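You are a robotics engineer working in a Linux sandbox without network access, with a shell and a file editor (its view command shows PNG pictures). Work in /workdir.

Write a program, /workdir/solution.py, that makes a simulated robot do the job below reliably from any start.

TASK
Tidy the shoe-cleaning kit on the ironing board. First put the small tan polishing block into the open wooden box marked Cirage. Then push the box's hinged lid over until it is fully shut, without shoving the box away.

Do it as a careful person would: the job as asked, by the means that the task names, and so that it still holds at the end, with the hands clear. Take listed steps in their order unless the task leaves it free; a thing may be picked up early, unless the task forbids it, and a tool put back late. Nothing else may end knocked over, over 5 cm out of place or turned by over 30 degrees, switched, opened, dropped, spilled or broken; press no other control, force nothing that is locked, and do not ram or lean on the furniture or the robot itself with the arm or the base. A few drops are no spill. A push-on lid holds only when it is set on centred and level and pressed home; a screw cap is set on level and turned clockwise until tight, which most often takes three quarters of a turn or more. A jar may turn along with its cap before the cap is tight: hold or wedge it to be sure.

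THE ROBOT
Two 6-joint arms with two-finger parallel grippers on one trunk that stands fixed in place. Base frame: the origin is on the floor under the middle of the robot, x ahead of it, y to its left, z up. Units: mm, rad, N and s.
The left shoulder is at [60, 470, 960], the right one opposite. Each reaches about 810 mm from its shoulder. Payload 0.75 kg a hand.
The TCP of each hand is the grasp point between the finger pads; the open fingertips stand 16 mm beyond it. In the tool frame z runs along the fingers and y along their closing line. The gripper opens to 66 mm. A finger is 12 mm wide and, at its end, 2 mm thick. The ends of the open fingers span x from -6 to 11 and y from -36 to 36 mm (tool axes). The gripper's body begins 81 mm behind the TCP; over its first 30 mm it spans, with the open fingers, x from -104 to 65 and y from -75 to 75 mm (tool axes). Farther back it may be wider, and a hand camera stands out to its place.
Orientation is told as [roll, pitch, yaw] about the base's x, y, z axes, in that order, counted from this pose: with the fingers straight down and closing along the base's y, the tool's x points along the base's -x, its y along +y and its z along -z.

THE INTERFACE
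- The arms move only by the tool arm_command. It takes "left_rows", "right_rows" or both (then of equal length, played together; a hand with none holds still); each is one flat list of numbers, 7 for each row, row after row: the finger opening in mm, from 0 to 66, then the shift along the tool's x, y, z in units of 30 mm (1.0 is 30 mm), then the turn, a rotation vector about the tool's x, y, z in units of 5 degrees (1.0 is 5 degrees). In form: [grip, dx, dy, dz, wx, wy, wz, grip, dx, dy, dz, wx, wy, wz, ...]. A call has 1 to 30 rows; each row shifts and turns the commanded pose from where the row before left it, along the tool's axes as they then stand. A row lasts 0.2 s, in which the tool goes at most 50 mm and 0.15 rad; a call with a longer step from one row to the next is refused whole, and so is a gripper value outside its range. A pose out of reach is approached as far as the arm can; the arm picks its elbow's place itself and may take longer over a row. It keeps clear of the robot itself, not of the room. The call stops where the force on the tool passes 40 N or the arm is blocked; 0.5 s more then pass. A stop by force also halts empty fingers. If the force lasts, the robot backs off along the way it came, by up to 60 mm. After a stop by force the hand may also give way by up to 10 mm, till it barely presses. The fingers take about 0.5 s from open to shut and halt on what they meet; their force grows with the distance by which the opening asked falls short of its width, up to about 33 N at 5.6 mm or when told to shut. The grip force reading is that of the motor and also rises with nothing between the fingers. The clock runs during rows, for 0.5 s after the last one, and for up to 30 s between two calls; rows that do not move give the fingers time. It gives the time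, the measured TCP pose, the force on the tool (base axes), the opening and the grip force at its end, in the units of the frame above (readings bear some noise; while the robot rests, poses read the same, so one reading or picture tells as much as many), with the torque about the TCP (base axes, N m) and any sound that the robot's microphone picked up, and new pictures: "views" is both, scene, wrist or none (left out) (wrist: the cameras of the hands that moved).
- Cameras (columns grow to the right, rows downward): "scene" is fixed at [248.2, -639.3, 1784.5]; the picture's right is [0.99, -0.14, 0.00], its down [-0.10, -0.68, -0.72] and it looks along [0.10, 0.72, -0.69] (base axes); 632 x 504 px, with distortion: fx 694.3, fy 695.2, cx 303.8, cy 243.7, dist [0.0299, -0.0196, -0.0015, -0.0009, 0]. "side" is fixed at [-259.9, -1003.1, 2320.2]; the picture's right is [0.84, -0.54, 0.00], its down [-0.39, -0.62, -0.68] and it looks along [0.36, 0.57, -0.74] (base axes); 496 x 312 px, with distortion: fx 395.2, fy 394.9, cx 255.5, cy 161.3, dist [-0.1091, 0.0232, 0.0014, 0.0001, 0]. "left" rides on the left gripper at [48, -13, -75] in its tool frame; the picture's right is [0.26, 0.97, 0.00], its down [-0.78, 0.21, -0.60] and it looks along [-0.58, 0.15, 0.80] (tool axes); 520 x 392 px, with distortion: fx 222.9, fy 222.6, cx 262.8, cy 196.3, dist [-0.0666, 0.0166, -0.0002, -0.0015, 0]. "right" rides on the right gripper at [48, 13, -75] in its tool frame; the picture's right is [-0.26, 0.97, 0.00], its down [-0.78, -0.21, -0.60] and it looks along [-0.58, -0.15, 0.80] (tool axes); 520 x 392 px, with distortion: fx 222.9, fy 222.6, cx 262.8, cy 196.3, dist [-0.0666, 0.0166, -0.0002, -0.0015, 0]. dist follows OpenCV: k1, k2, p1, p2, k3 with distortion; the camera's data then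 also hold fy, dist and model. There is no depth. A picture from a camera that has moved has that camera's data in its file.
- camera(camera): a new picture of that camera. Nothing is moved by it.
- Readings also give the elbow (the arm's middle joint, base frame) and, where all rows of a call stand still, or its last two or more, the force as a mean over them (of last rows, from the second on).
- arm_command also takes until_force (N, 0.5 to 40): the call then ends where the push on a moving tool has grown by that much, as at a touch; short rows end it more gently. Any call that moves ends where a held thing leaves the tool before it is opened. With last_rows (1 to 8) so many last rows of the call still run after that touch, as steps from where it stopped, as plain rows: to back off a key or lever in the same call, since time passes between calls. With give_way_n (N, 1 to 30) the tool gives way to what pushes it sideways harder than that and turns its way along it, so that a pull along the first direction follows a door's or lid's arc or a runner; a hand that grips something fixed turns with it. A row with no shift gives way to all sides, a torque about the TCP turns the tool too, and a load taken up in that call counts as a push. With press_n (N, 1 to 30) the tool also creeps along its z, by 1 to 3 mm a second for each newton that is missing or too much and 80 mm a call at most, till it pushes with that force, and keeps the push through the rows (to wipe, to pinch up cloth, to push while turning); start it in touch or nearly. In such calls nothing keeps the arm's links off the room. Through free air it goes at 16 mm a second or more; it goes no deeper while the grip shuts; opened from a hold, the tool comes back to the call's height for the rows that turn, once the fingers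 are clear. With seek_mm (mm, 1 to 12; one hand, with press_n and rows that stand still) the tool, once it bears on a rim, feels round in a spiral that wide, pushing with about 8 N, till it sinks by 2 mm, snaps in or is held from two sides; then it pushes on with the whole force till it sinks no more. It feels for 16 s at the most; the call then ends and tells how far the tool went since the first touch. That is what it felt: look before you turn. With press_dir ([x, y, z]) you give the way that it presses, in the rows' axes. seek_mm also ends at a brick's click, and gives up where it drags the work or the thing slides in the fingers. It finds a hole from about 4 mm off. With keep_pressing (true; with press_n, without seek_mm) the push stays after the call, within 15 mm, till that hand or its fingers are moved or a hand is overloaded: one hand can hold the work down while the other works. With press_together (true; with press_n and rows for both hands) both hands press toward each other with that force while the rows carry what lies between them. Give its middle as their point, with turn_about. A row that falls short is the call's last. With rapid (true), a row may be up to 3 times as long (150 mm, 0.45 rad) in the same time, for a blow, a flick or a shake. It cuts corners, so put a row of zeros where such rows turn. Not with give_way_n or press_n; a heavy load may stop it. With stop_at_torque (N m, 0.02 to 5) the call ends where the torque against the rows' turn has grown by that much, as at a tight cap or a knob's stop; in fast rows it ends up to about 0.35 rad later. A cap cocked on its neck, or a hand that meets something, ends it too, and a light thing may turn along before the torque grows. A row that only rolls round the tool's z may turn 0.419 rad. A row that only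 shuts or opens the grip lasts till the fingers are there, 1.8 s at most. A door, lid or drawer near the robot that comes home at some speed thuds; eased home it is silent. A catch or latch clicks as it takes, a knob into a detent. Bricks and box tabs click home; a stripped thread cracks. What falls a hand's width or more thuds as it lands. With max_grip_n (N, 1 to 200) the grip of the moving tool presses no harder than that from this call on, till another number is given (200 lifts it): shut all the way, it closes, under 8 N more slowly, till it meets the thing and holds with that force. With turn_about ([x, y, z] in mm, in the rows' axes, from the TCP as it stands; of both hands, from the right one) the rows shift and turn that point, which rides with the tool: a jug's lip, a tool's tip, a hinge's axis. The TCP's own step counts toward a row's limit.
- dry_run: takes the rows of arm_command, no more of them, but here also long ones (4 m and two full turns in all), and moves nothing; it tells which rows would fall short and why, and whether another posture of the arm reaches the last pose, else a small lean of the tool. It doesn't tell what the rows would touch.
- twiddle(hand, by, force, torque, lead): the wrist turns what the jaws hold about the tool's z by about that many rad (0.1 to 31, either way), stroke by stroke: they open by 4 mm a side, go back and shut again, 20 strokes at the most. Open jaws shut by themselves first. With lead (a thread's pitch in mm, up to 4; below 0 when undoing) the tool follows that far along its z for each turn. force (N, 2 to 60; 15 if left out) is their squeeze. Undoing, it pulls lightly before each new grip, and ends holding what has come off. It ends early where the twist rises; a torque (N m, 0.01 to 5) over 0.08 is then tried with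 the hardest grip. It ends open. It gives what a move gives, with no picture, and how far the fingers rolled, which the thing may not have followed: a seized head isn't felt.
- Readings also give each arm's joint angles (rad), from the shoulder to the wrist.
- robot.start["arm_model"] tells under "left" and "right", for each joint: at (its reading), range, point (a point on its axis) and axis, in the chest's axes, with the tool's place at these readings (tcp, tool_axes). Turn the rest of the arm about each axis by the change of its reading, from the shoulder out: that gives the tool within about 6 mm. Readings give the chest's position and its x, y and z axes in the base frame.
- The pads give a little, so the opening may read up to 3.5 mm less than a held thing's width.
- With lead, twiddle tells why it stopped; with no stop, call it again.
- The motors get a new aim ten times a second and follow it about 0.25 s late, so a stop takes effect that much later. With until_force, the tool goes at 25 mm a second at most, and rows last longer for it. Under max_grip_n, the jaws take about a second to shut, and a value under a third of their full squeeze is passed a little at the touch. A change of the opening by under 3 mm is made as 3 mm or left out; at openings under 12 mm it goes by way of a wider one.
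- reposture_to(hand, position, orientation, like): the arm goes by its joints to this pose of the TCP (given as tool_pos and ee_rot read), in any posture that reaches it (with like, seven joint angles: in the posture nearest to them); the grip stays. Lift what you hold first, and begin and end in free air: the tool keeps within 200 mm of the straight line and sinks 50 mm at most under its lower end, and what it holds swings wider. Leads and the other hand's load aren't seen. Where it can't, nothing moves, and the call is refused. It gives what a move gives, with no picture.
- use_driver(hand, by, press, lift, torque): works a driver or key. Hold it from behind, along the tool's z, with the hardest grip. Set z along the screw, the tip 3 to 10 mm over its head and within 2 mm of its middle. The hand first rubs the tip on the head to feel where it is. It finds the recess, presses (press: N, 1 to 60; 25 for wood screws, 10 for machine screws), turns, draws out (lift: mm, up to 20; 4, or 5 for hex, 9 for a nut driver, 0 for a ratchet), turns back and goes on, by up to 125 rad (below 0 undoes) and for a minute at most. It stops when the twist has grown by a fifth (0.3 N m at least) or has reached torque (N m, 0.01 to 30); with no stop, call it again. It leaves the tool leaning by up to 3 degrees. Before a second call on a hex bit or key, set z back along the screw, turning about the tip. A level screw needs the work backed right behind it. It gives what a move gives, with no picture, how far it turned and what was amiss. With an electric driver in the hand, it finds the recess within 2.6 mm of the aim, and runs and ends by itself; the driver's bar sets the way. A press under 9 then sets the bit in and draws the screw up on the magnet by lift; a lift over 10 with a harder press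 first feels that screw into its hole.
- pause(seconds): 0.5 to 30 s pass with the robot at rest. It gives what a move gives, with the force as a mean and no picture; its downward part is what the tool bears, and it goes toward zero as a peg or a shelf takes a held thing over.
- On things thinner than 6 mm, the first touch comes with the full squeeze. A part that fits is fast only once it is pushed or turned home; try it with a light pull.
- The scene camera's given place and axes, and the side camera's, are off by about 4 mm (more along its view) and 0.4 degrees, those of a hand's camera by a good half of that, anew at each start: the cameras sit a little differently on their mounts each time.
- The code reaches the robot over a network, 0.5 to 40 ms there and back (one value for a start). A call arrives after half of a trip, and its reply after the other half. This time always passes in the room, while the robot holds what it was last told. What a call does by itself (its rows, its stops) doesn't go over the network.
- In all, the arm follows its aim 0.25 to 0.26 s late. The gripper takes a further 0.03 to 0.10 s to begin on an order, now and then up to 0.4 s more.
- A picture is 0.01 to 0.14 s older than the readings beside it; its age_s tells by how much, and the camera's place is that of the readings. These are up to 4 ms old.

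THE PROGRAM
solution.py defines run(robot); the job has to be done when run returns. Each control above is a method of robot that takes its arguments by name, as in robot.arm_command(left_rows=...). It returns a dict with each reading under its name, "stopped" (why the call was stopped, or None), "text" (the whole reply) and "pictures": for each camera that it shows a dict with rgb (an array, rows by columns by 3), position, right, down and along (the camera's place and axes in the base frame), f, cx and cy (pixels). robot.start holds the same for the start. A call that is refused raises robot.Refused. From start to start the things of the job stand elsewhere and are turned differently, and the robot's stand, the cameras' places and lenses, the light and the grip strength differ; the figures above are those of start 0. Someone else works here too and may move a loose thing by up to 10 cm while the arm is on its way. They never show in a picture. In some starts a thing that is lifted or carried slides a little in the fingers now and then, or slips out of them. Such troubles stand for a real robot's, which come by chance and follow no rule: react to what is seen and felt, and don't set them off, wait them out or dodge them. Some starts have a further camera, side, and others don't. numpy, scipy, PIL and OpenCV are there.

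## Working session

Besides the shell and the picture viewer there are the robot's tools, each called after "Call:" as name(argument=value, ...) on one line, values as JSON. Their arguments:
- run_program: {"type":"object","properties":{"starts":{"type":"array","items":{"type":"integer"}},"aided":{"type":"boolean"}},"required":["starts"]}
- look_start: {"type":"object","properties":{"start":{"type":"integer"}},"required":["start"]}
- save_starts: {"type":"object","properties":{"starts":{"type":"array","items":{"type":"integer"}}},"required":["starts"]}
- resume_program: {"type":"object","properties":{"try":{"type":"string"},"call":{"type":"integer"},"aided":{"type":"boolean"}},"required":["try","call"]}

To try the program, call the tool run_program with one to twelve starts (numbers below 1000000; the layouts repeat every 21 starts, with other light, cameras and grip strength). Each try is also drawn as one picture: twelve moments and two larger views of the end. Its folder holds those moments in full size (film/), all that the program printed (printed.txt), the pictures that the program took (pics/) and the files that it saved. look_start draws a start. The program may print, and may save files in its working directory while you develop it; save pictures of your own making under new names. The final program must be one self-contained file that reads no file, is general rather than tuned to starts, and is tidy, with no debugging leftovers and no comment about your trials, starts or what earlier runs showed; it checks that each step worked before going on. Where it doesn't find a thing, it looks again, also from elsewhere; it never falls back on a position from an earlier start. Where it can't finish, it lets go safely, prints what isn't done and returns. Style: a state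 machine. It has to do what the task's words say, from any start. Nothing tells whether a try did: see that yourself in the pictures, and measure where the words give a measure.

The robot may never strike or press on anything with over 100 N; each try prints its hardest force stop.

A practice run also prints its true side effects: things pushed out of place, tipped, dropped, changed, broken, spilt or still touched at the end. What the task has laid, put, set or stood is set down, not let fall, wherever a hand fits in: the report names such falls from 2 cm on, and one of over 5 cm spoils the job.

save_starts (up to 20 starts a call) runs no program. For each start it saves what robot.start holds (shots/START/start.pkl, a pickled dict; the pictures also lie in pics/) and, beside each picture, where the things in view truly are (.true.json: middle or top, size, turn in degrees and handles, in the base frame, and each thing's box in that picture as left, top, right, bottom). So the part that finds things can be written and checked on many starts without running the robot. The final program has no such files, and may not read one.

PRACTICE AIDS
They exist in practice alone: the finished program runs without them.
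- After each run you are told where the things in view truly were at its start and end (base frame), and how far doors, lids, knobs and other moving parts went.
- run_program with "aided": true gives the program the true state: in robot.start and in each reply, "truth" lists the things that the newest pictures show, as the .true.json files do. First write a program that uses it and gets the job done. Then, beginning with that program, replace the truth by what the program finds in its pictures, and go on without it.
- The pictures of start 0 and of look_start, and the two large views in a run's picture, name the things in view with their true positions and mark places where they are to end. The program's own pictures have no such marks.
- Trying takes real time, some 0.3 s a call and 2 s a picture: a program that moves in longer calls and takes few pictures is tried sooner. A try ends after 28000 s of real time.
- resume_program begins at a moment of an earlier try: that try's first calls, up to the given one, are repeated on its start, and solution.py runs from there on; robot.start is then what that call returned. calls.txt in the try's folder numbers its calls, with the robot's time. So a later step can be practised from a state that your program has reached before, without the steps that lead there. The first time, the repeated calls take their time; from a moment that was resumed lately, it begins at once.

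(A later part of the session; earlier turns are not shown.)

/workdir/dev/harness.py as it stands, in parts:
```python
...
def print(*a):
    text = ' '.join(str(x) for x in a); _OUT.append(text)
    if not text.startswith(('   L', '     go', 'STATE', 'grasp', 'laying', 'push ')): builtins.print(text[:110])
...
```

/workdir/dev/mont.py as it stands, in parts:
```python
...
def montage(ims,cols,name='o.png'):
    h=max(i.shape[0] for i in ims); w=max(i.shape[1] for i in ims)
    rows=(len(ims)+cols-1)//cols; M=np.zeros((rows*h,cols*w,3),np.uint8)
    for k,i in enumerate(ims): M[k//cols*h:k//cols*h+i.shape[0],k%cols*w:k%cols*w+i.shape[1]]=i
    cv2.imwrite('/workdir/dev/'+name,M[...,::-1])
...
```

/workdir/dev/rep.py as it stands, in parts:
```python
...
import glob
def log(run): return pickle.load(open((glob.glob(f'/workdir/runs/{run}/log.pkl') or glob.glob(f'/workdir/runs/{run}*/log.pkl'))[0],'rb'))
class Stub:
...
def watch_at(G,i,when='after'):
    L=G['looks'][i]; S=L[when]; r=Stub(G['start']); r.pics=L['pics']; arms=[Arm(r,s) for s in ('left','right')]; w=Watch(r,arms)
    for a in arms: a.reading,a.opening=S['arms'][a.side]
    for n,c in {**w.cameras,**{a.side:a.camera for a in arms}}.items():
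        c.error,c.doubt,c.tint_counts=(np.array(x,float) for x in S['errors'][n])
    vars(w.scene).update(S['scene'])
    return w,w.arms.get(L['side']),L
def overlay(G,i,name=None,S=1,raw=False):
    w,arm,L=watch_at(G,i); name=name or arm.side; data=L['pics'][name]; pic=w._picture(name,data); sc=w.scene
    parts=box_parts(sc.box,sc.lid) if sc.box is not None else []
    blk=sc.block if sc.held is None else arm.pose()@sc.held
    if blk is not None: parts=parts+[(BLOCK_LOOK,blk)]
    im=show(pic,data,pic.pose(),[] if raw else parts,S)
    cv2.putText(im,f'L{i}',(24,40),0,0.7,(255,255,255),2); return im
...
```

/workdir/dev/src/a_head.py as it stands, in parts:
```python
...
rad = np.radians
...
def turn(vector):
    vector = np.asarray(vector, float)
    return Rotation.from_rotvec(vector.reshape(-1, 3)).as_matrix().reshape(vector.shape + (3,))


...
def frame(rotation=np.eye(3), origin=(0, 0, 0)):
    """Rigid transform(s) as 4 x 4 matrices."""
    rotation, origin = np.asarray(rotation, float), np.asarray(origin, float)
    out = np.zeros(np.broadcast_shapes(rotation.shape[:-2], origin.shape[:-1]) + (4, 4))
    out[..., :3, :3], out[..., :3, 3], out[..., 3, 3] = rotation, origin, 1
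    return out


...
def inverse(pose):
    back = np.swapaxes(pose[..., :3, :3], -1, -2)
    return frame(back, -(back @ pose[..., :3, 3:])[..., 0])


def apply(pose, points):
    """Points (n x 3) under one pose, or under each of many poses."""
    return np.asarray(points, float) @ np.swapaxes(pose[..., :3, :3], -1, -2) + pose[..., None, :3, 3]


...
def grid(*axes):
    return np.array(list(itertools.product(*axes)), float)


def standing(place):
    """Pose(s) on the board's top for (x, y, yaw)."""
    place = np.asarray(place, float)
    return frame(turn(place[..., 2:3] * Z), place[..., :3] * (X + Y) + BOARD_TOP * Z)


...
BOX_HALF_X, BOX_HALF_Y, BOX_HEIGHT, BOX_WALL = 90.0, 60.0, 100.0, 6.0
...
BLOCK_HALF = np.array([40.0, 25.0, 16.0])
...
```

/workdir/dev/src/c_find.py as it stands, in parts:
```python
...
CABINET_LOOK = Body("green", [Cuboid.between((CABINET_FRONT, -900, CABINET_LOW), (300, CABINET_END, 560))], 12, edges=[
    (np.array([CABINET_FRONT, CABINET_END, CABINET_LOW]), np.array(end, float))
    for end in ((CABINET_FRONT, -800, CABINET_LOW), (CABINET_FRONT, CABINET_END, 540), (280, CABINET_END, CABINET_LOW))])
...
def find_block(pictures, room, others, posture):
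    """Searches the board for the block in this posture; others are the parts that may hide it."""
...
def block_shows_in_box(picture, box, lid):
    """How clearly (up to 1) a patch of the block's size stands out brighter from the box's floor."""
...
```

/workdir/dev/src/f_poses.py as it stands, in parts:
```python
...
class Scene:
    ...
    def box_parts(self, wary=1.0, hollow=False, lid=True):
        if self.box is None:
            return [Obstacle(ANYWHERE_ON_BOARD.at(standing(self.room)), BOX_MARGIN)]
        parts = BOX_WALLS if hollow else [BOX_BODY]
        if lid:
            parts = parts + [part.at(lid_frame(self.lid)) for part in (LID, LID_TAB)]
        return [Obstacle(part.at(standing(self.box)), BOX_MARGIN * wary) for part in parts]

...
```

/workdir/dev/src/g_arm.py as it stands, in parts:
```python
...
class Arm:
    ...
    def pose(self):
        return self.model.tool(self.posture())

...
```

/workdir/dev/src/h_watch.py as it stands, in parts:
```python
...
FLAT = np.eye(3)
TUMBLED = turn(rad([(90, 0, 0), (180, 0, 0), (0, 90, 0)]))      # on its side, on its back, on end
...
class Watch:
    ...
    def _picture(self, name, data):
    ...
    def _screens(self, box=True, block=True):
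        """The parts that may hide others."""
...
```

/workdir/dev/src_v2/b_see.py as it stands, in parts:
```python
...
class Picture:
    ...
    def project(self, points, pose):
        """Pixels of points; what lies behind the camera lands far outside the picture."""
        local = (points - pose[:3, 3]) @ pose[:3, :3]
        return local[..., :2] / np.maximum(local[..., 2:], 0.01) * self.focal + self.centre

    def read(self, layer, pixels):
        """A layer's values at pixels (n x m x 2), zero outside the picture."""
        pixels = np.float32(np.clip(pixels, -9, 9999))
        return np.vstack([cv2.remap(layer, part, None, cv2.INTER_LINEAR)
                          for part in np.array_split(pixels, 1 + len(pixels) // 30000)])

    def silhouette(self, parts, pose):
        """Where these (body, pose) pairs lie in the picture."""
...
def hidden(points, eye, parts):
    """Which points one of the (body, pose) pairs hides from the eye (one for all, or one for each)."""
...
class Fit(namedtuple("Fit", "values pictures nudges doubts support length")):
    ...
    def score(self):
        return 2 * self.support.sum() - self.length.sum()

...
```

View /workdir/dev/m0.png

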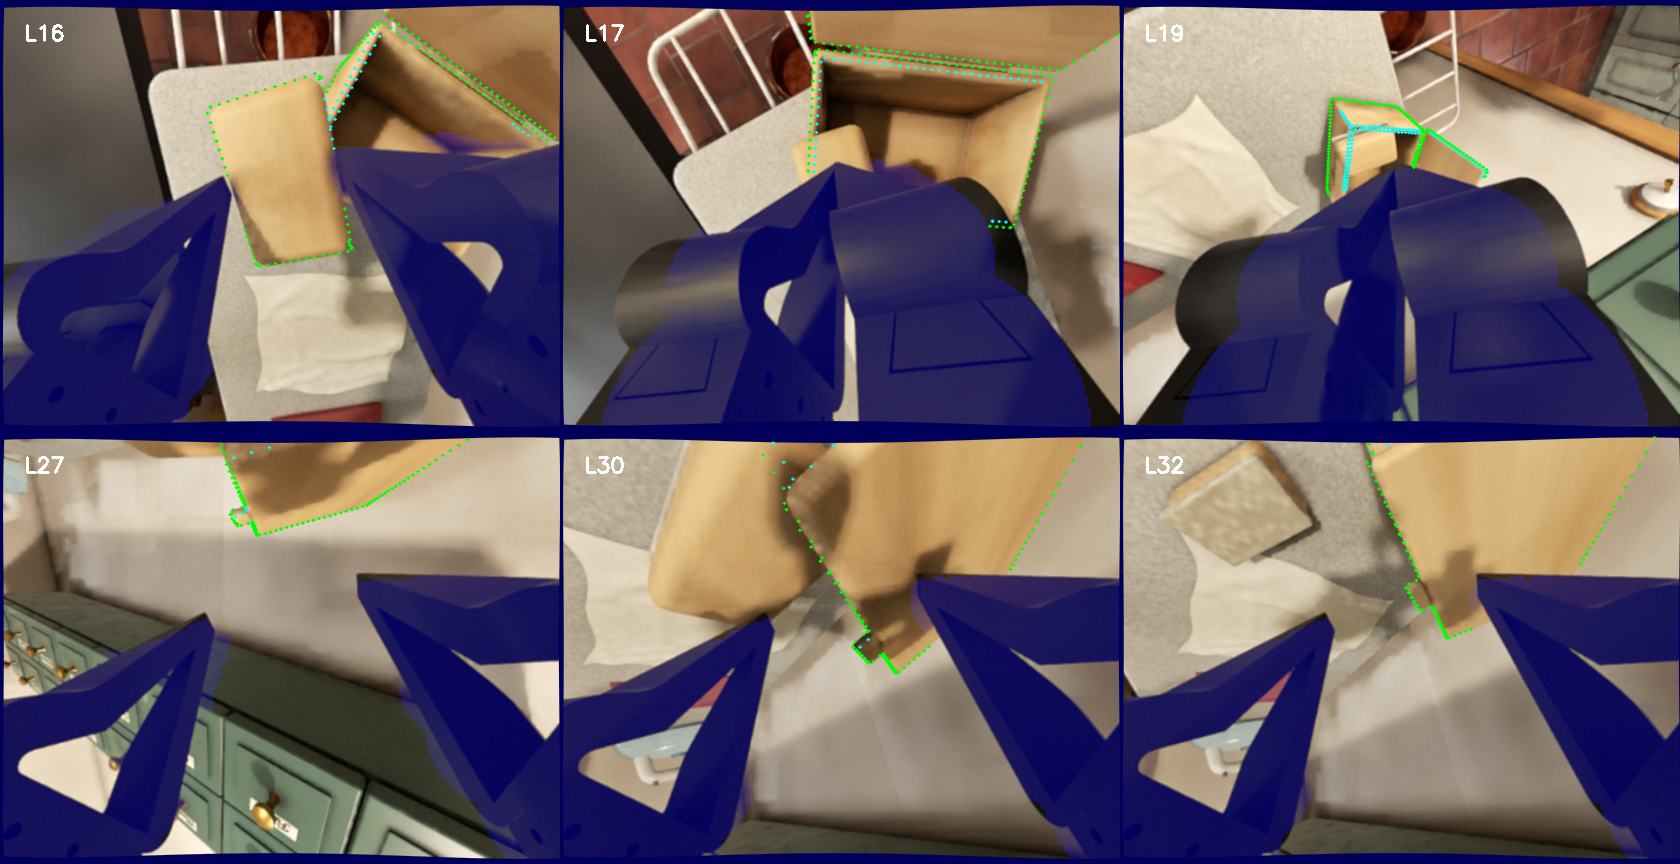

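View /workdir/dev/m1.png

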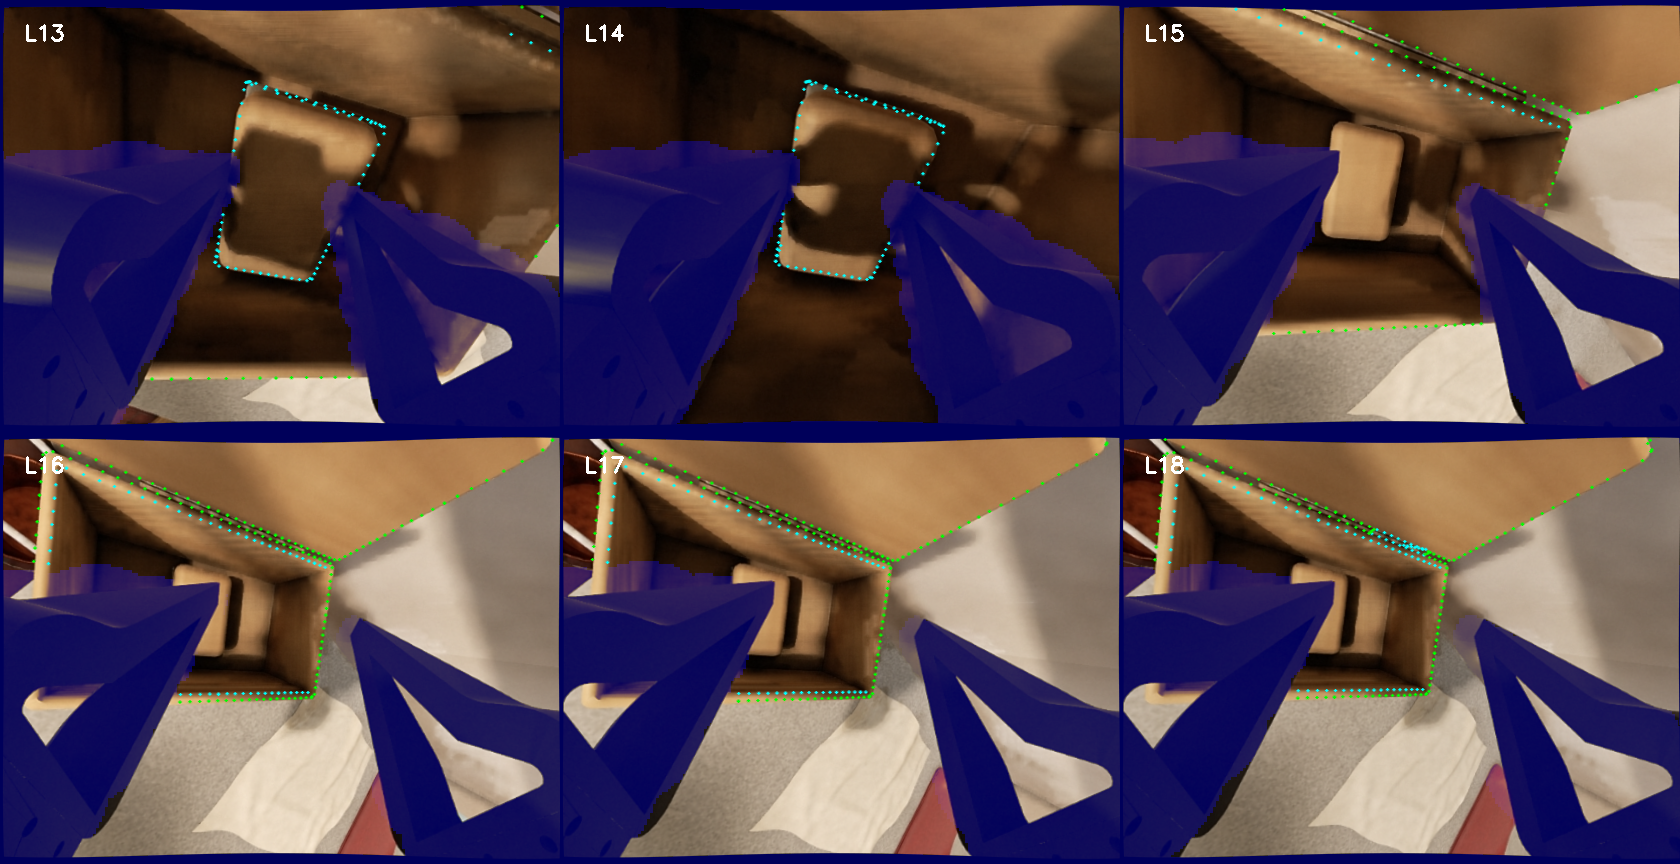

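```bash
cd /workdir; sed -n 1,200p runs/008_start108*/dev.txt | cut -c1-220 | grep -v '^     go [0-9]' | sed -n 12,34p; echo; cat runs/008_start107*/dev.txt | cut -c1-220 | grep -v '^     go [0-9]' | sed -n 8,75p | sed 's/box\[[^]]*\]//; s/eB \[[^]]*\]//'
```

```text
STATE reach_block
   L2 c8 t26 box[157:213/106:110/64:85] lid 101 blk[69:78/36:39/10:11] eB [-3.1 -0.5  0.5] tl 100 eK [-2.6  2.9  0. ] tilt 0/0 d 2.3 F 6
   L3 c12 t32 box[46:53/106:111/58:72] lid 101 blk[93:101/28:30/19:21] eB [-4.4  0.1  0.2] tl 100 eK [-1.   1.6  0. ] tilt 0/0 d 1.9 F 7
   L4 c16 t34 box[35:39/97:102/59:77] lid 101 blk[8:89/1:28/0:25] eB [-4.4  0.2  0.1] tl 100 d 1.5 F 8
reach_block: the block is not where it was
STATE take_stock
   L5 c19 t34 box[34:39/99:104/59:78] lid 101 eB [-4.2  0.1  0.1] tl 100 d 0.5 F 8
     go seek: stowed False block (array([ 292.4, -210.8,  895. ]), array([0., 0., 1.])) (array([87.2,  4.6, 16.7]), array([95.5,  4.8, 17.8]))
STATE decide
STATE plan_grasp
grasp right [13] 
STATE reach_block
   L6 c23 t40 box[81:92/106:111/56:66] lid 101 blk[34:36/13:14/18:19] eB [-4.  -0.4  0.4] tl 100 eK [-0.5  2.3  0. ] tilt 0/0 d 3.3 F 8
   L7 c27 t44 box[17:18/106:111/57:73] lid 101 blk[67:72/14:15/17:18] eB [-3.7 -0.6  0.5] tl 100 eK [-0.2  1.4  0. ] tilt 0/0 d 3.1 F 2
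   L8 c31 t47 box[27:29/105:110/60:81] lid 101 blk[57:64/13:14/9:9] eB [-3.4 -0.9  0.4] tl 100 eK [-0.6  1.9  0. ] tilt 0/0 d 1.9 F 5
   L9 c35 t49 box[39:43/105:109/65:88] lid 101 blk[58:67/12:13/3:4] eB [-3.5 -0.7  0.2] tl 100 eK [1.1 1.  0. ] tilt 0/0 d 2.0 F 7
STATE take_block
   L10 c39 t52 box[21:23/101:106/72:96] lid 101 blk[53:66/6:6/0:0] eB [-3.1 -0.8  0.3] tl 100 eK [0.8 1.  0. ] tilt 0/0 d 1.1 F 7
   L11 c44 t56 box[25:27/103:108/69:92] lid 101 blk[46:55] eB [-3.3 -0.7  0.4] tl 100 eK [-0.3  1.1 -1.3] tilt 1/1 held [-3.6  1.3 27.9] w 48.8 d 0.2 F 10
STATE carry_block
laying 6.034133324293521 [-0.5  1.   0.1 -0.1 -0.   1.   1.2 -6.1  0.2 -0.2]
   L12 c48 t62 box[26:27/105:110/65:83] lid 101 blk[46:55] eB [-3.3 -0.5  0.3] tl 100 eK [-0.7 -0.  -0.9] tilt 4/5 held [-3.3  1.4 28.2] w 48.8 d 0.8 F 10
   L13 c52 t68 box[76:120/105:110/48:53] lid 101 blk[31:36] eB [-3.2 -0.1  0.3] tl 100 eK [-2.   0.4 -0.5] tilt 19/19 held [-3.3  1.4 28.2] w 48.8 d 2.9 F 9

   L1 c4 t11  lid 101 blk[47:50/32:33/0:0]  tl 100 eK [ 1.6 -3.6  0. ] tilt 0/0 d 15.7 F 10
   L2 c8 t15  lid 100 blk[62:67/25:27/10:10]  tl 100 eK [ 0.8 -3.6  0. ] tilt 0/0 d 4.1 F 6
STATE decide
STATE plan_grasp
grasp right [13] 
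STATE reach_block
   L3 c12 t23  lid 100 blk[66:71/17:18/0:0]  tl 100 eK [ 1.9 -2.7  0. ] tilt 0/0 d 3.3 F 14
   L4 c16 t26  lid 101 blk[53:60/13:13/7:8]  tl 100 eK [ 1.6 -2.6  0. ] tilt 0/0 d 2.2 F 8
   L5 c20 t28  lid 101 blk[59:66/20:21/13:14]  tl 100 eK [ 2.1 -2.4  0. ] tilt 0/0 d 2.0 F 7
STATE take_block
   L6 c24 t32  lid 101 blk[50:63/7:8/6:6]  tl 100 eK [ 2.3 -3.2  0. ] tilt 0/0 d 1.8 F 8
   L7 c29 t38  lid 101 blk[43:55]  tl 100 eK [ 2.1 -2.8 -0.6] tilt 2/0 held [ 5.2 -1.8 12.8] w 49.3 d 0.5 F 10
STATE carry_block
laying 9.006104624410554 [ -1.1  -0.    0.   -0.2   0.    1.  -20.4  -6.7   0.    0.7]
carry_block: the arm stopped: stopped in row 5 (right hand): the held thing left the tool; the commanded pose is now the measured one
STATE take_stock
   L8 c33 t46  lid 101  tl 100 d 0.8 F 6
     go seek: stowed False block (array([ 250.3, -216.1,  895. ]), array([ 0.,  0., -1.])) (array([50.9, 11.3,  5.8]), array([53.3, 13.6,  6.1]))
STATE back_off
   L9 c37 t50  lid 101 blk[39:42/31:34/0:0]  tl 100 eK [0.6 0.2 0. ] tilt 180/0 d 0.8 F 10
   L10 c41 t53  lid 101 blk[51:53/32:35/13:14]  tl 100 eK [0.9 0.1 0. ] tilt 180/0 d 2.2 F 10
STATE take_stock
   L11 c45 t57  lid 101 blk[51:53/32:35/10:10]  tl 100 eK [ 1.  -0.8  0. ] tilt 180/0 d 1.4 F 7
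STATE decide
STATE plan_grasp
grasp right [13] 
STATE reach_block
   L12 c49 t65  lid 101 blk[61:64/26:27/5:6]  tl 100 eK [ 0.1 -0.8  0. ] tilt 180/0 d 2.0 F 8
   L13 c53 t67  lid 101 blk[63:67/15:16/7:7]  tl 100 eK [ 1.8 -2.8  0. ] tilt 180/0 d 2.4 F 7
STATE take_block
   L14 c57 t69  lid 101 blk[58:66/6:6/4:4]  tl 100 eK [ 0.2 -2.6  0. ] tilt 180/0 d 2.8 F 8
   L15 c62 t73  lid 101 blk[47:58]  tl 100 eK [ 1.  -2.4  2.3] tilt 178/0 held [ 0.1 -1.4 27.6] w 49.0 d 0.7 F 9
STATE carry_block
laying 7.083567354148836 [ -2.7   0.7   0.1  -0.1   0.    1.  -24.6  -8.3   0.    0.7]
carry_block: the arm stopped: stopped in row 6 (right hand): the held thing left the tool; the commanded pose is now the measured one
STATE take_stock
   L16 c66 t82  lid 101  tl 100 d 1.8 F 3
     go seek: stowed False block (array([ 256.6, -160. ,  895. ]), array([ 0.,  0., -1.])) (array([61.8, 24.4,  1. ]), array([66.7, 25.7,  1.2]))
STATE back_off
   L17 c70 t85  lid 101 blk[61:64/36:38/8:8]  tl 100 eK [ 0.4 -1.4  0. ] tilt 180/0 d 1.0 F 9
   L18 c74 t87  lid 101 blk[22:23/36:38/8:8]  tl 100 eK [ 0.2 -0.9  0. ] tilt 180/0 d 1.3 F 9
STATE take_stock
   L19 c78 t89  lid 101 blk[62:65/36:38/9:9]  tl 100 eK [ 0.6 -1.6  0. ] tilt 180/0 d 0.5 F 6
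STATE decide
STATE plan_grasp
grasp right [13] 
STATE reach_block
   L20 c82 t94  lid 101 blk[82:87/17:18/0:0]  tl 100 eK [ 0.4 -0.4  0. ] tilt 180/0 d 1.3 F 16
   L21 c86 t96  lid 101 blk[61:67/6:6/4:5]  tl 100 eK [ 0.8 -1.2  0. ] tilt 180/0 d 1.9 F 17
STATE take_block
   L22 c90 t98  lid 101 blk[55:68/2:2/2:2]  tl 100 eK [ 0.5 -1.9  0. ] tilt 180/0 d 1.6 F 8
   L23 c95 t102  lid 101 blk[42:56]  tl 101 eK [ 0.7 -2.6  0.7] tilt 179/0 held [ 5.7 -1.6 10.2] w 49.0 d 0.2 F 8
STATE carry_block
laying 9.673223636048755 [ -4.4  -0.4   0.   -0.2   0.    1.  -17.   -5.2   0.    0.7]
   L24 c99 t108  lid 101 blk[42:56]  tl 101 eK [ 1.7 -2.9  2.5] tilt 166/13 held [ 5.4 -1.3 10.8] w 49.0 d 3.0 F 17
   L25 c103 t112  lid 101 blk[36:45]  tl 101 eK [ 1.7 -1.3  3.9] tilt 158/22 held [ 5.  -2.2 10.6] w 49.0 d 1.3 F 22
   L26 c107 t114  lid 101 blk[29:35]  tl 101 eK [3.  0.  7.7] tilt 150/31 held [ 5.  -2.2 10.6] w 49.0 d 0.7 F 24
   L27 c111 t116  lid 101 blk[32:39]  tl 101 eK [3.4 0.6 7.1] tilt 143/38 held [ 5.  -2.2 10.6] w 49.0 d 0.4 F 17
   L28 c115 t118  lid 101 blk[33:40]  tl 101 eK [ 3.3 -0.6  6.4] tilt 138/43 held [ 5.  -2.2 10.6] w 49.0 d 1.0 F 15
STATE lower_block
   L29 c119 t121  lid 101 blk[23:25]  tl 101 eK [ 2.5 -0.1  8. ] tilt 148/33 held [ 5.  -2.2 10.6] w 49.0 d 0.5 F 21
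   L30 c123 t123  lid 101 blk[0:0]  tl 101 eK [ 2.3 -0.7  7. ] tilt 157/25 held [ 5.  -2.2 10.6] w 49.0 d 0.7 F 5
   L31 c127 t125  lid 101 blk[0:0]  tl 101 eK [ 2.3 -0.3  8. ] tilt 165/17 held [ 5.  -2.2 10.6] w 49.0 d 0.7 F 4
   L32 c132 t129  lid 101 blk[0:0]  tl 101 eK [ 0.9 -1.   6.9] tilt 167/7 held [ 5.  -2.2 10.6] w 49.0 d 0.0 F 8
STATE release_block
   L33 c137 t133  lid 101  tl 101 d 0.9 F 29
   L34 c141 t135  lid 101  tl 101 d 0.7 F 12
STATE take_stock
```

```bash
cd /workdir/dev; cat > t_in3.py <<'E'
from rep import *
for r,idx in (('008_start108',range(17,22)),('008_start106',range(15,19))):
    G=log(r)
    for i in idx:
        w,arm,L=watch_at(G,i); sc=w.scene
        print(r,i,{n:round(block_shows_in_box(w._picture(n,d),sc.box,sc.lid),2) for n,d in L['pics'].items()}, L['truth']['felt polishing block']['centre'])
E
OMP_NUM_THREADS=1 python t_in3.py; cd ..; for r in runs/008_start1*; do echo $r $(grep -o 'held \[[^]]*\]' $r/dev.txt | awk '{print $NF}' | tr -d ']' | tr '\n' ' '); done
```

```text
008_start108 17 {'right': np.float32(0.77), 'scene': np.float32(0.32), 'side': np.float32(0.2)} [394.0, -168.0, 995.0]
008_start108 18 {'right': np.float32(0.47), 'scene': np.float32(0.31), 'side': np.float32(0.13)} [394.0, -168.0, 995.0]
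008_start108 19 {'right': np.float32(0.35), 'scene': np.float32(0.29), 'side': np.float32(0.18)} [394.0, -168.0, 995.0]
008_start108 20 {'right': np.float32(0.33), 'scene': np.float32(0.3), 'side': np.float32(0.12)} [394.0, -168.0, 995.0]
008_start108 21 {'right': np.float32(0.46), 'scene': np.float32(0.23), 'side': np.float32(0.2)} [394.0, -168.0, 995.0]
008_start106 15 {'left': np.float32(0.79), 'scene': np.float32(0.33), 'side': np.float32(0.33)} [447.0, 224.0, 901.0]
008_start106 16 {'left': np.float32(0.72), 'scene': np.float32(0.44), 'side': np.float32(0.45)} [447.0, 224.0, 901.0]
008_start106 17 {'left': np.float32(0.7), 'scene': np.float32(0.43), 'side': np.float32(0.45)} [447.0, 224.0, 901.0]
008_start106 18 {'left': np.float32(0.78), 'scene': np.float32(0.44), 'side': np.float32(0.46)} [447.0, 224.0, 901.0]
runs/008_start100 10.3 10.4 9.8 9.7 10.7 10.3 10.3 10.3 10.3 10.3 10.3 10.3
runs/008_start101 11.1 11.5 11.5 11.5 11.5 11.5 11.5 11.5
runs/008_start102 11.6 11.7 11.8 12.2 12.2 12.2 12.2 12.2 12.2
runs/008_start103 10.7 10.4 11.4 11.2 11.2 11.2 11.2 11.2
runs/008_start104 12.9 12.5 13.1 16.3 19.1 17.7 17.2 17.2 17.2 17.2 17.2 17.2 17.2
runs/008_start105 11.5 11.3 10.2 15.8 20.2 19.6 20.4 20.4 20.4 20.4 20.4 20.4 20.4 20.4 20.4 20.4
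runs/008_start106 10.6 12.9 12.8 13.5 13.5 13.5 13.5 13.5 13.5
runs/008_start107 12.8 27.6 10.2 10.8 10.6 10.6 10.6 10.6 10.6 10.6 10.6 10.6
runs/008_start108 27.9 28.2 28.2 27.9 27.8 28.1
runs/008_start109 11.3 12.3 11.5 12.4 12.1 12.1 12.1 12.1 12.1
runs/008_start110 18.6 19.1 17.8 19.3 19.1 18.2 18.8 19.6 19.3 19.3 19.3 19.3 19.3 19.3
runs/008_start115 9.6 9.2 9.7 8.9 9.1 7.2 7.1 7.1 7.1 7.1 7.1 7.1 7.1
```

```bash
cd /workdir/dev; cat > t_in4.py <<'E'
from rep import *
import os
runs=[os.path.basename(p) for p in sorted(glob.glob('/workdir/runs/00[678]_*')) if os.path.exists(p+'/log.pkl')]
rows=[]
for r in runs:
    G=log(r)
    for i,L in enumerate(G['looks'][:50]):
        if not i or L['after']['scene']['lid']<1.5 or L['after']['scene']['held'] is not None: continue
        w,arm,L=watch_at(G,i); sc=w.scene
        pic=w._picture(arm.side,L['pics'][arm.side]); pose=pic.pose()
        pts=apply(standing(sc.box),grid(np.linspace(-65,65,9),np.linspace(-35,35,5),[36]))
        vis=(pic.read(pic.seen,pic.project(pts,pose)[None])[0]>.99)&~hidden(pts,pose[:3,3],box_parts(sc.box,sc.lid))
        if vis.mean()<0.2: continue
        k=apply(inverse(standing(sc.box)),[L['truth']['felt polishing block']['centre']])[0]
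        inside=abs(k[0])<80 and abs(k[1])<50 and k[2]<60
        if L['after']['scene']['stowed'] and r!='008_start108': inside=True
        rows.append((r[3:].replace('_start',''),i,int(inside),vis.mean(),block_shows_in_box(pic,sc.box,sc.lid),np.linalg.norm(pose[:3,3]-pts.mean(0))))
pickle.dump(rows,open('in4.pkl','wb'))
for lab in (0,1):
    print('inside',lab)
    print(' | '.join('%s L%d v%.1f s%.2f d%.0f'%(r[0],r[1],*r[3:]) for r in sorted(rows,key=lambda r:-r[4]*(1-2*lab)) if r[2]==lab)[:2600])
E
OMP_NUM_THREADS=1 python t_in4.py
```

```text
inside 0
108 L17 v0.7 s0.77 d256 | 106 L1 v0.6 s0.65 d442 | 105 L1 v0.7 s0.55 d479 | 13 L2 v0.7 s0.52 d348 | 108 L22 v0.4 s0.51 d320 | 0 L1 v0.7 s0.49 d532 | 108 L18 v0.6 s0.47 d322 | 108 L21 v0.6 s0.46 d352 | 13 L1 v0.6 s0.44 d536 | 0 L2 v0.7 s0.42 d434 | 105 L2 v0.7 s0.41 d436 | 102 L1 v0.6 s0.40 d451 | 20 L1 v0.4 s0.38 d396 | 108 L19 v0.6 s0.35 d436 | 108 L20 v0.7 s0.33 d438 | 107 L1 v0.5 s0.33 d497 | 103 L2 v0.4 s0.32 d300 | 107 L11 v0.5 s0.31 d411 | 2 L1 v0.5 s0.31 d507 | 3 L1 v0.4 s0.30 d383 | 19 L1 v0.4 s0.28 d397 | 108 L24 v0.3 s0.28 d237 | 14 L1 v0.3 s0.27 d457 | 107 L17 v0.2 s0.27 d355 | 108 L1 v0.2 s0.27 d398 | 103 L1 v0.4 s0.27 d414 | 103 L6 v0.4 s0.23 d333 | 108 L6 v0.3 s0.23 d310 | 9 L3 v0.2 s0.23 d400 | 14 L2 v0.4 s0.23 d393 | 109 L1 v0.2 s0.21 d397 | 19 L2 v0.2 s0.21 d297 | 19 L6 v0.4 s0.21 d346 | 3 L2 v0.3 s0.17 d327 | 13 L3 v0.2 s0.15 d261 | 101 L1 v0.2 s0.08 d390
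inside 1
103 L24 v0.2 s0.13 d250 | 3 L23 v0.2 s0.18 d245 | 104 L26 v0.3 s0.19 d359 | 115 L26 v0.3 s0.23 d264 | 3 L21 v0.3 s0.29 d293 | 19 L23 v0.3 s0.29 d272 | 103 L23 v0.2 s0.32 d294 | 101 L22 v0.3 s0.33 d233 | 105 L30 v0.4 s0.36 d375 | 105 L34 v0.3 s0.37 d248 | 107 L36 v0.3 s0.41 d200 | 103 L22 v0.2 s0.44 d278 | 14 L22 v0.4 s0.45 d298 | 101 L24 v0.4 s0.49 d295 | 110 L33 v0.2 s0.50 d232 | 14 L16 v0.4 s0.51 d189 | 3 L19 v0.6 s0.52 d234 | 14 L19 v0.4 s0.55 d206 | 110 L37 v0.3 s0.57 d230 | 0 L23 v0.6 s0.57 d312 | 105 L31 v0.6 s0.58 d401 | 105 L32 v0.6 s0.59 d354 | 14 L23 v0.8 s0.61 d252 | 14 L20 v0.6 s0.61 d237 | 115 L27 v0.8 s0.64 d245 | 110 L34 v0.7 s0.66 d256 | 104 L25 v0.8 s0.66 d346 | 110 L32 v0.7 s0.69 d195 | 110 L31 v0.7 s0.69 d194 | 2 L23 v0.6 s0.69 d369 | 106 L17 v0.6 s0.70 d219 | 107 L35 v0.7 s0.70 d180 | 107 L34 v0.7 s0.71 d180 | 109 L30 v0.6 s0.71 d237 | 106 L16 v0.6 s0.72 d218 | 2 L19 v0.7 s0.73 d184 | 102 L21 v0.9 s0.73 d148 | 101 L25 v0.7 s0.74 d256 | 107 L33 v0.7 s0.75 d132 | 106 L18 v0.6 s0.78 d223 | 2 L18 v0.8 s0.78 d140 | 106 L15 v0.7 s0.79 d158 | 0 L22 v0.9 s0.79 d263 | 109 L23 v0.5 s0.79 d249 | 104 L24 v0.9 s0.80 d290 | 109 L21 v0.8 s0.80 d226 | 115 L28 v1.0 s0.80 d233 | 110 L30 v0.7 s0.80 d152 | 106 L19 v0.6 s0.81 d225 | 13 L16 v0.6 s0.82 d155 | 20 L26 v0.6 s0.83 d122 | 102 L24 v1.0 s0.83 d244 | 103 L21 v0.7 s0.83 d240 | 109 L28 v0.8 s0.83 d256 | 104 L20 v0.8 s0.83 d169 | 9 L24 v0.9 s0.84 d146 | 106 L20 v0.6 s0.84 d226 | 106 L21 v0.6 s0.84 d227 | 106 L22 v0.6 s0.85 d228 | 100 L27 v0.9 s0.86 d248 | 2 L21 v0.8 s0.86 d267 | 20 L28 v0.9 s0.87 d246 | 9 L25 v0.9 s0.87 d205 | 102 L25 v0.8 s0.88 d276 | 104 L21 v0.8 s0.88 d228 | 20 L27 v0.6 s0.89 d188 | 2 L20 v1.0 s0.89 d222 | 19 L20 v0.9 s0.91 d197 | 14 L15 v0.6 s0.91 d200 | 20 L29 v0.9 s0.91 d305 | 0 L20 v0.8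 s0.92 d159 | 105 L23 v0.8 s0.92 d160 | 19 L19 v0.8 s0.93 d149 | 10 L16 v0.7 s0.93 d155 | 102 L22 v1.0 s0.93 d199 | 14 L14 v0.6 s0.94 d146 | 0 L21 v0.9 s0.94 d217 | 115 L30 v0.8 s0.95 d242 | 106 L24 v0.9 s0.96 d267 | 103 L18 v0.8 s0.96 d149 | 3 L17 v0.8 s0.97 d150 | 101 L16 v0.9 s0.97 d214 | 102 L23 v1.0 s0.97 d201 | 109 L22 v1.0 s0.97 d239 | 115 L29 v0.9 s0.97 d231 | 104 L23 v0.9 s0.98 d233 | 10 L25 v1.0 s0.98 d236 | 115 L18 v0.7 s0.98 d153 | 19 L22 v0.8 s0.98 d258 | 10 L23 v1.0 s0.98 d235 | 106 L23 v1.0 s0.98 d250 | 10 L22 v1.0 s0.99 d234 | 10 L21 v1.0 s0.99 d233 | 13 L19 v0.9 s0.99 d270 | 10 L24 v1.0 s0.99 d236 | 13 L17 v0.7 s0.99 d197 | 13 L18 v0.9 s0.99 d244 | 103 L20 v0.9 s0.99 d212 | 101 L14 v0.9 s0.99 d212 | 101 L15 v0.9 s0.99 d215 | 109 L20 v0.9 s0.99 d223 | 100 L24 v0.8 s0.99 d146 | 3 L
```

```bash
cd /workdir/dev; cat > t_rim.py <<'E'
from rep import *
import os
def clarity(picture, tops, seen):
    pose=picture.pose()
    def outline(grown):
        x, y = BLOCK_HALF[:2] + grown
        points = np.vstack([grid(np.linspace(-30, 30, 7), (-y, y), [0]), grid((-x, x), np.linspace(-16, 16, 5), [0])])
        pixels = picture.project(apply(tops, points), pose)
        return [picture.read(l, pixels) for l in (picture.layers["light"],picture.layers["tan"],seen)]
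    (li,ti,si),(lo,to,so)=outline(-6),outline(3)
    return np.mean(np.maximum(np.tanh((li-lo)/0.25),ti-to)*ti*(si>.99)*(so>.99),axis=1)
def rim(pic,sc):
    places = grid(np.arange(-93, 94, 3), np.arange(-63, 34, 3), rad(np.arange(0, 180, 6)))
    places=places[(np.abs(places[:,0])>50)|(places[:,1]<-25)]
    tops = standing(sc.box)@frame(turn(places[:, 2:] * Z), places * (X + Y) + (BOX_HEIGHT+30) * Z)
    s=clarity(pic,tops,pic.seen); return s.max(),tops[s.argmax()]
if __name__=='__main__':
    G=log('008_start108'); ims=[]
    for i in range(17,26):
        w,arm,L=watch_at(G,i); sc=w.scene; out=[]
        for n,d in L['pics'].items():
            t=time.time(); s,top=rim(w._picture(n,d),sc); out.append((n,round(float(s),2),top[:3,3].round(),round(np.degrees(np.arctan2(top[1,0],top[0,0]))%180)))
        print(i,out,L['truth']['felt polishing block']['centre'],L['truth']['felt polishing block']['yaw'],time.time()-t)
    montage([overlay(G,i,n,raw=True) for i,n in ((18,None),(20,None),(21,None),(22,None),(20,'scene'),(23,None))],3)
E
OMP_NUM_THREADS=1 python t_rim.py
```

```text
17 [('right', 0.54, array([ 504., -206., 1009.]), 93), ('scene', 0.71, array([ 386., -162., 1009.]), 75), ('side', 0.44, array([ 383., -167., 1009.]), 81)] [394.0, -168.0, 995.0] -101.0 0.12593293190002441
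18 [('right', 0.55, array([ 398., -110., 1009.]), 33), ('scene', 0.8, array([ 388., -164., 1009.]), 81), ('side', 0.21, array([ 372., -179., 1009.]), 177)] [394.0, -168.0, 995.0] -101.0 0.1305403709411621
19 [('right', 0.74, array([ 384., -165., 1009.]), 75), ('scene', 0.8, array([ 388., -164., 1009.]), 81), ('side', 0.34, array([ 380., -166., 1009.]), 75)] [394.0, -168.0, 995.0] -101.0 0.12714219093322754
20 [('right', 0.75, array([ 384., -165., 1009.]), 82), ('scene', 0.8, array([ 388., -164., 1009.]), 82), ('side', 0.3, array([ 351., -172., 1009.]), 160)] [394.0, -168.0, 995.0] -101.0 0.12707281112670898
21 [('right', 0.72, array([ 384., -165., 1009.]), 88), ('scene', 0.54, array([ 514., -184., 1009.]), 28), ('side', 0.32, array([ 378., -169., 1009.]), 82)] [394.0, -168.0, 995.0] -101.0 0.1348421573638916
22 [('right', 0.52, array([ 387., -167., 1009.]), 81), ('scene', 0.53, array([ 513., -187., 1009.]), 33), ('side', 0.6, array([ 478., -229., 1009.]), 63)] [394.0, -168.0, 995.0] -101.0 0.12368106842041016
23 [('right', 0.32, array([ 403.,  -92., 1009.]), 63), ('scene', 0.42, array([ 519., -177., 1009.]), 147), ('side', 0.8, array([ 384., -165., 1009.]), 81)] [394.0, -168.0, 995.0] -101.0 0.13117265701293945
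24 [('right', 0.66, array([ 403.,  -93., 1009.]), 154), ('scene', 0.36, array([ 520., -177., 1009.]), 142), ('side', 0.82, array([ 386., -164., 1009.]), 76)] [394.0, -168.0, 995.0] -101.0 0.13393831253051758
25 [('right', 0.57, array([ 434., -119., 1009.]), 148), ('scene', 0.32, array([ 531., -184., 1009.]), 142), ('side', 0.76, array([ 387., -165., 1009.]), 82)] [394.0, -168.0, 995.0] -101.0 0.12312602996826172
```

View /workdir/dev/o.png

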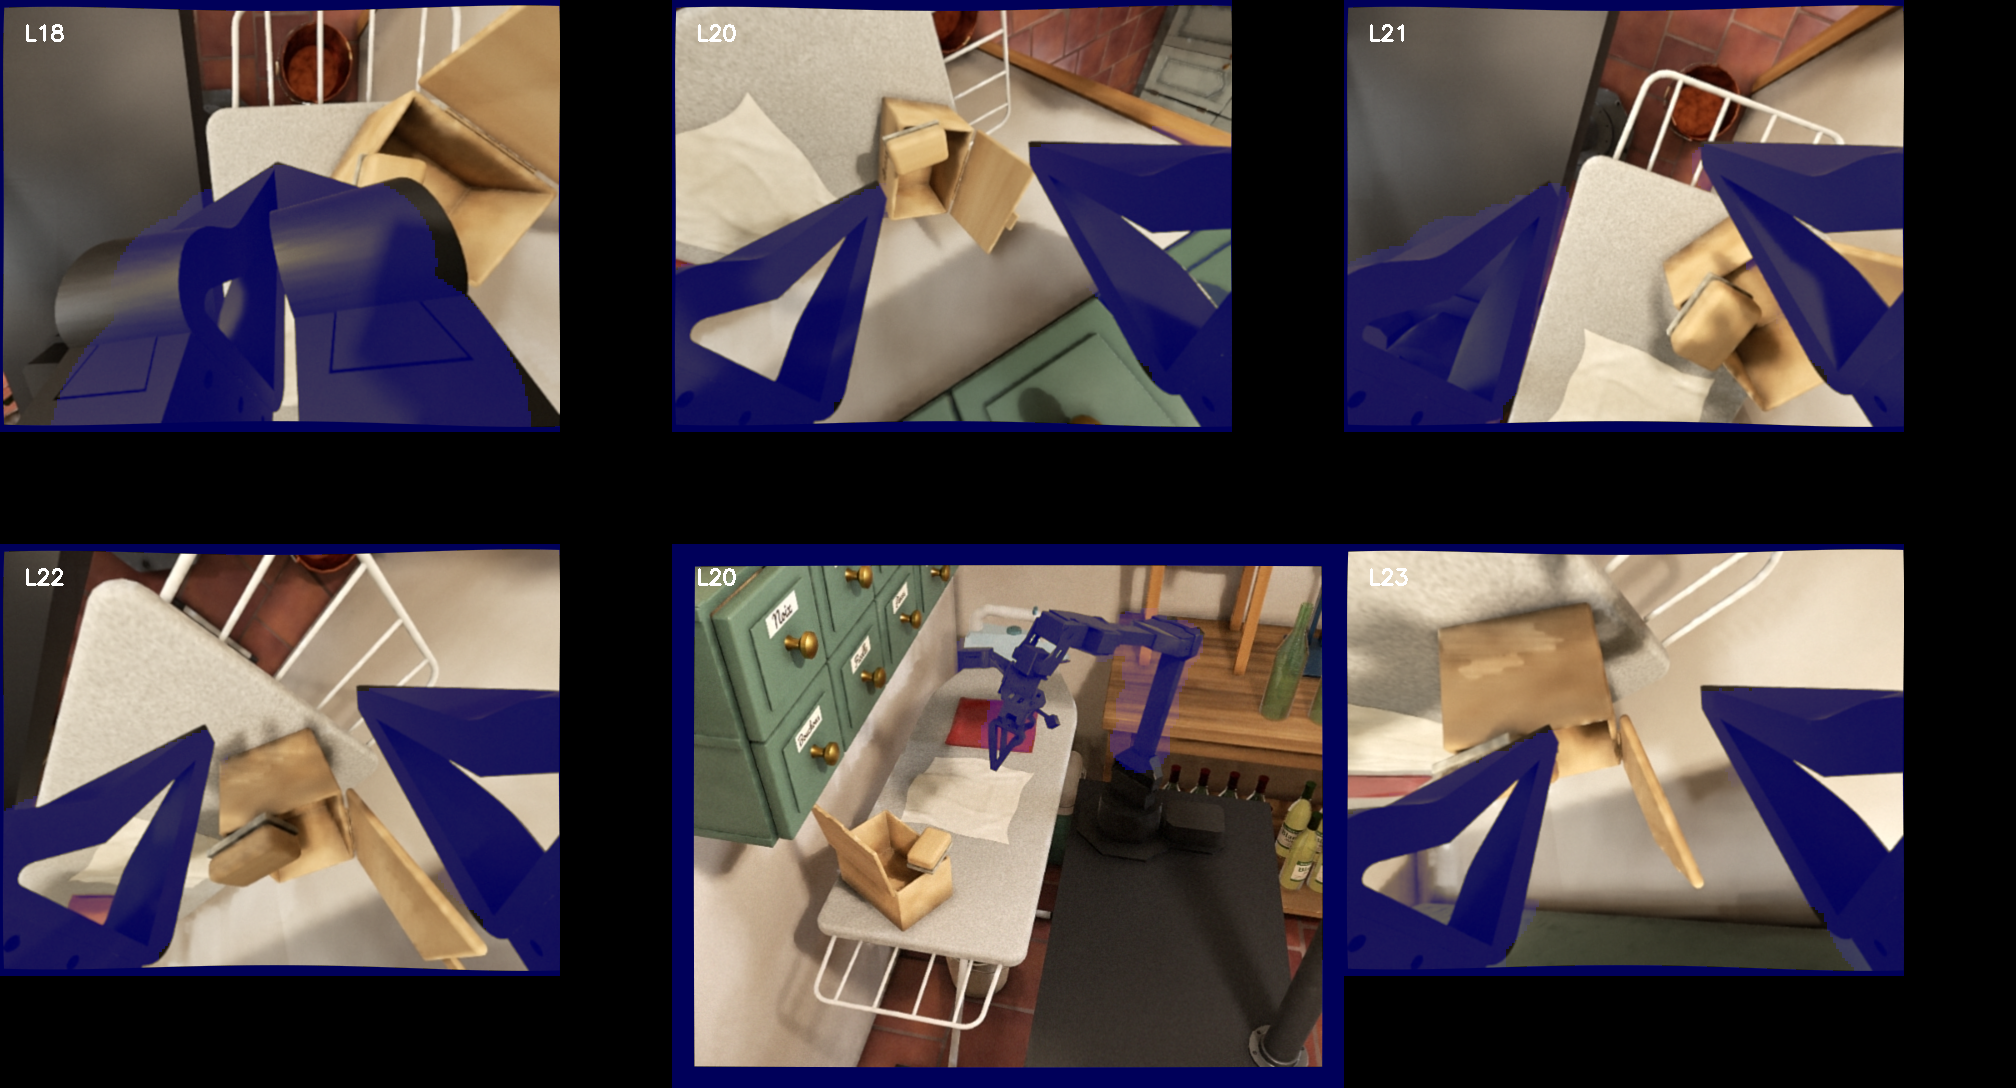

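```bash
cd /workdir/dev; cat > t_rim.py <<'E'
from rep import *
import os
def clarity(picture, tops, seen):
    pose=picture.pose()
    def outline(grown):
        x, y = BLOCK_HALF[:2] + grown
        points = np.vstack([grid(np.linspace(-30, 30, 7), (-y, y), [0]), grid((-x, x), np.linspace(-16, 16, 5), [0])])
        pixels = picture.project(apply(tops, points), pose)
        return [picture.read(l, pixels) for l in (picture.layers["light"],picture.layers["tan"],seen)]
    (li,ti,si),(lo,to,so)=outline(-6),outline(3)
    v=(si>.99)*(so>.99); st=np.tanh((li-lo)/0.25)
    return np.mean(np.maximum(st,ti-to)*ti*v,axis=1),np.mean(np.where(to>0.5,st,ti-to)*v,axis=1),np.mean(np.maximum(np.abs(st),ti-to)*ti*v,axis=1)
places = grid(np.arange(-93, 94, 3), np.arange(-63, 34, 3), rad(np.arange(0, 180, 6)))
places=places[(np.abs(places[:,0])>50)|(places[:,1]<-25)]
T=frame(turn(places[:, 2:] * Z), places * (X + Y) + (BOX_HEIGHT+30) * Z)
runs=[os.path.basename(p) for p in sorted(glob.glob('/workdir/runs/00[678]_*')) if os.path.exists(p+'/log.pkl')]
rows=[]
for r in runs:
    G=log(r)
    for i,L in enumerate(G['looks'][:40]):
        if not i or L['after']['scene']['lid']<1.5 or L['after']['scene']['held'] is not None: continue
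        if r!='008_start108' and i%3: continue
        w,arm,L=watch_at(G,i); sc=w.scene
        s=np.array([clarity(p,standing(sc.box)@T,p.seen*(1-p.silhouette([(CABINET_LOOK,standing(sc.room))],p.pose()))) for p in [w._picture(n,d) for n,d in L['pics'].items()]])
        two=np.sort(s,axis=0)[-2:].sum(0)
        rows.append((r[3:].replace('_start',''),i,int(r=='008_start108' and i>=17),*two.max(-1)))
R=np.array([r[2:] for r in rows])
print('true',R[R[:,0]==1,1:].T.round(2).tolist()); print('false',np.sort(R[R[:,0]==0,1:],axis=0)[-8:].T.round(2).tolist(),len(R))
E
OMP_NUM_THREADS=1 python t_rim.py
```

```text
true [[1.08, 1.06, 1.49, 1.5, 1.06, 0.81, 0.8, 1.12, 0.76, 0.79], [1.12, 1.02, 1.52, 1.52, 1.04, 0.72, 0.83, 1.1, 0.77, 0.82], [1.35, 1.4, 1.49, 1.5, 1.17, 1.21, 1.03, 1.25, 0.84, 0.85]]
false [[1.07, 1.09, 1.09, 1.11, 1.12, 1.12, 1.13, 1.15], [1.0, 1.0, 1.0, 1.05, 1.07, 1.09, 1.13, 1.13], [1.47, 1.47, 1.48, 1.5, 1.52, 1.52, 1.58, 1.61]] 136
```

```bash
cd /workdir/dev; cat > t_post.py <<'E'
from rep import *
for r,idx in (('008_start107',(8,11,16,19)),('008_start108',(20,32,33,34)),('008_start106',(17,24))):
    G=log(r)
    for i in idx:
        w,arm,L=watch_at(G,i); sc=w.scene; sc.block=None
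        w.pictures=[w._picture(n,L['pics'][n]) for n in [arm.side,*w.cameras]]
        k=L['truth']['felt polishing block']; print(r,i,k['centre'],k.get('tilt'))
        for p in [FLAT,*TUMBLED]:
            f=find_block(w.pictures,sc.room,w._screens(),p); print('    ',f.values[:2].round(),'sc %.0f'%f.score(),f.support.round(),f.length.round())
E
OMP_NUM_THREADS=1 python t_post.py
```

```text
008_start107 8 [249.0, -212.0, 895.0] 0
     [ 250. -215.] sc 61 [50. 11.  6.] [53. 12.  7.]
     [ 243. -206.] sc 16 [17. 11.  6.] [30. 14.  8.]
     [ 250. -216.] sc 63 [51. 11.  6.] [53. 14.  6.]
     [ 234. -210.] sc 14 [15.  8.  5.] [25. 11.  5.]
008_start107 11 [249.0, -212.0, 895.0] 0
     [ 249. -216.] sc 89 [53. 32. 11.] [55. 35. 12.]
     [ 247. -216.] sc 8 [23. 19.  9.] [51. 32. 11.]
     [ 250. -218.] sc 88 [52. 31. 10.] [54. 34. 11.]
     [ 248. -208.] sc 13 [28. 15.  5.] [43. 33.  7.]
008_start107 16 [255.0, -155.0, 895.0] 0
     [ 256. -159.] sc 77 [60. 25.  1.] [68. 26.  1.]
     [ 242. -155.] sc 2 [16. 12.  2.] [33. 23.  2.]
     [ 257. -160.] sc 82 [62. 26.  1.] [67. 27.  1.]
     [ 261. -136.] sc 30 [10. 31.  0.] [18. 34.  0.]
008_start107 19 [255.0, -155.0, 895.0] 0
     [ 256. -160.] sc 100 [63. 36.  8.] [66. 38.  8.]
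     [ 245. -157.] sc -5 [22. 15.  8.] [50. 35.  9.]
     [ 257. -160.] sc 101 [62. 36.  8.] [65. 38.  8.]
     [ 256. -154.] sc -0 [29. 14.  3.] [51. 34.  6.]
008_start108 20 [394.0, -168.0, 995.0] 0
     [ 554. -241.] sc 3 [1. 2. 0.] [1. 2. 0.]
     [ 544. -253.] sc 0 [0. 0. 0.] [0. 0. 0.]
     [ 546. -260.] sc 0 [0. 0. 0.] [0. 0. 0.]
     [ 543. -223.] sc 4 [2. 2. 0.] [3. 2. 0.]
008_start108 32 [324.0, -273.0, 895.0] 180
     [ 243. -723.] sc -1 [2. 0. 0.] [4. 0. 0.]
     [ 226. -749.] sc 0 [1. 0. 0.] [2. 0. 0.]
     [ 231. -740.] sc -0 [2. 0. 0.] [3. 1. 0.]
     [ 208. -740.] sc -1 [2. 0. 0.] [4. 0. 0.]
008_start108 33 [324.0, -273.0, 895.0] 180
     [ 418. -159.] sc 5 [5. 0. 0.] [5. 0. 0.]
     [ 464. -149.] sc 0 [0. 0. 0.] [0. 0. 0.]
     [ 232. -773.] sc 0 [0. 0. 0.] [0. 0. 0.]
     [ 456. -173.] sc 0 [0. 0. 0.] [0. 0. 0.]
008_start108 34 [324.0, -273.0, 895.0] 180
     [ 216. -653.] sc 0 [0. 0. 0.] [0. 0. 0.]
     [ 472. -157.] sc 0 [0. 0. 0.] [0. 0. 0.]
     [ 216. -749.] sc 0 [0. 0. 0.] [0. 0. 0.]
     [ 216. -693.] sc 0 [0. 0. 0.] [0. 0. 0.]
008_start106 17 [447.0, 224.0, 901.0] 0
     [518. 283.] sc 0 [0. 4. 0.] [3. 4. 0.]
     [508. 286.] sc 15 [17.  0.  0.] [19.  0.  0.]
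     [509. 289.] sc 5 [5. 3. 0.] [7. 4. 0.]
     [527. 293.] sc 15 [ 3. 15.  0.] [ 4. 15.  0.]
008_start106 24 [447.0, 224.0, 901.0] 0
     [509. 290.] sc 1 [1. 3. 1.] [4. 4. 2.]
     [513. 288.] sc 13 [ 4. 11.  2.] [ 7. 11.  2.]
     [508. 292.] sc 5 [2. 4. 3.] [5. 4. 3.]
     [519. 307.] sc -0 [1. 1. 1.] [2. 2. 1.]
```

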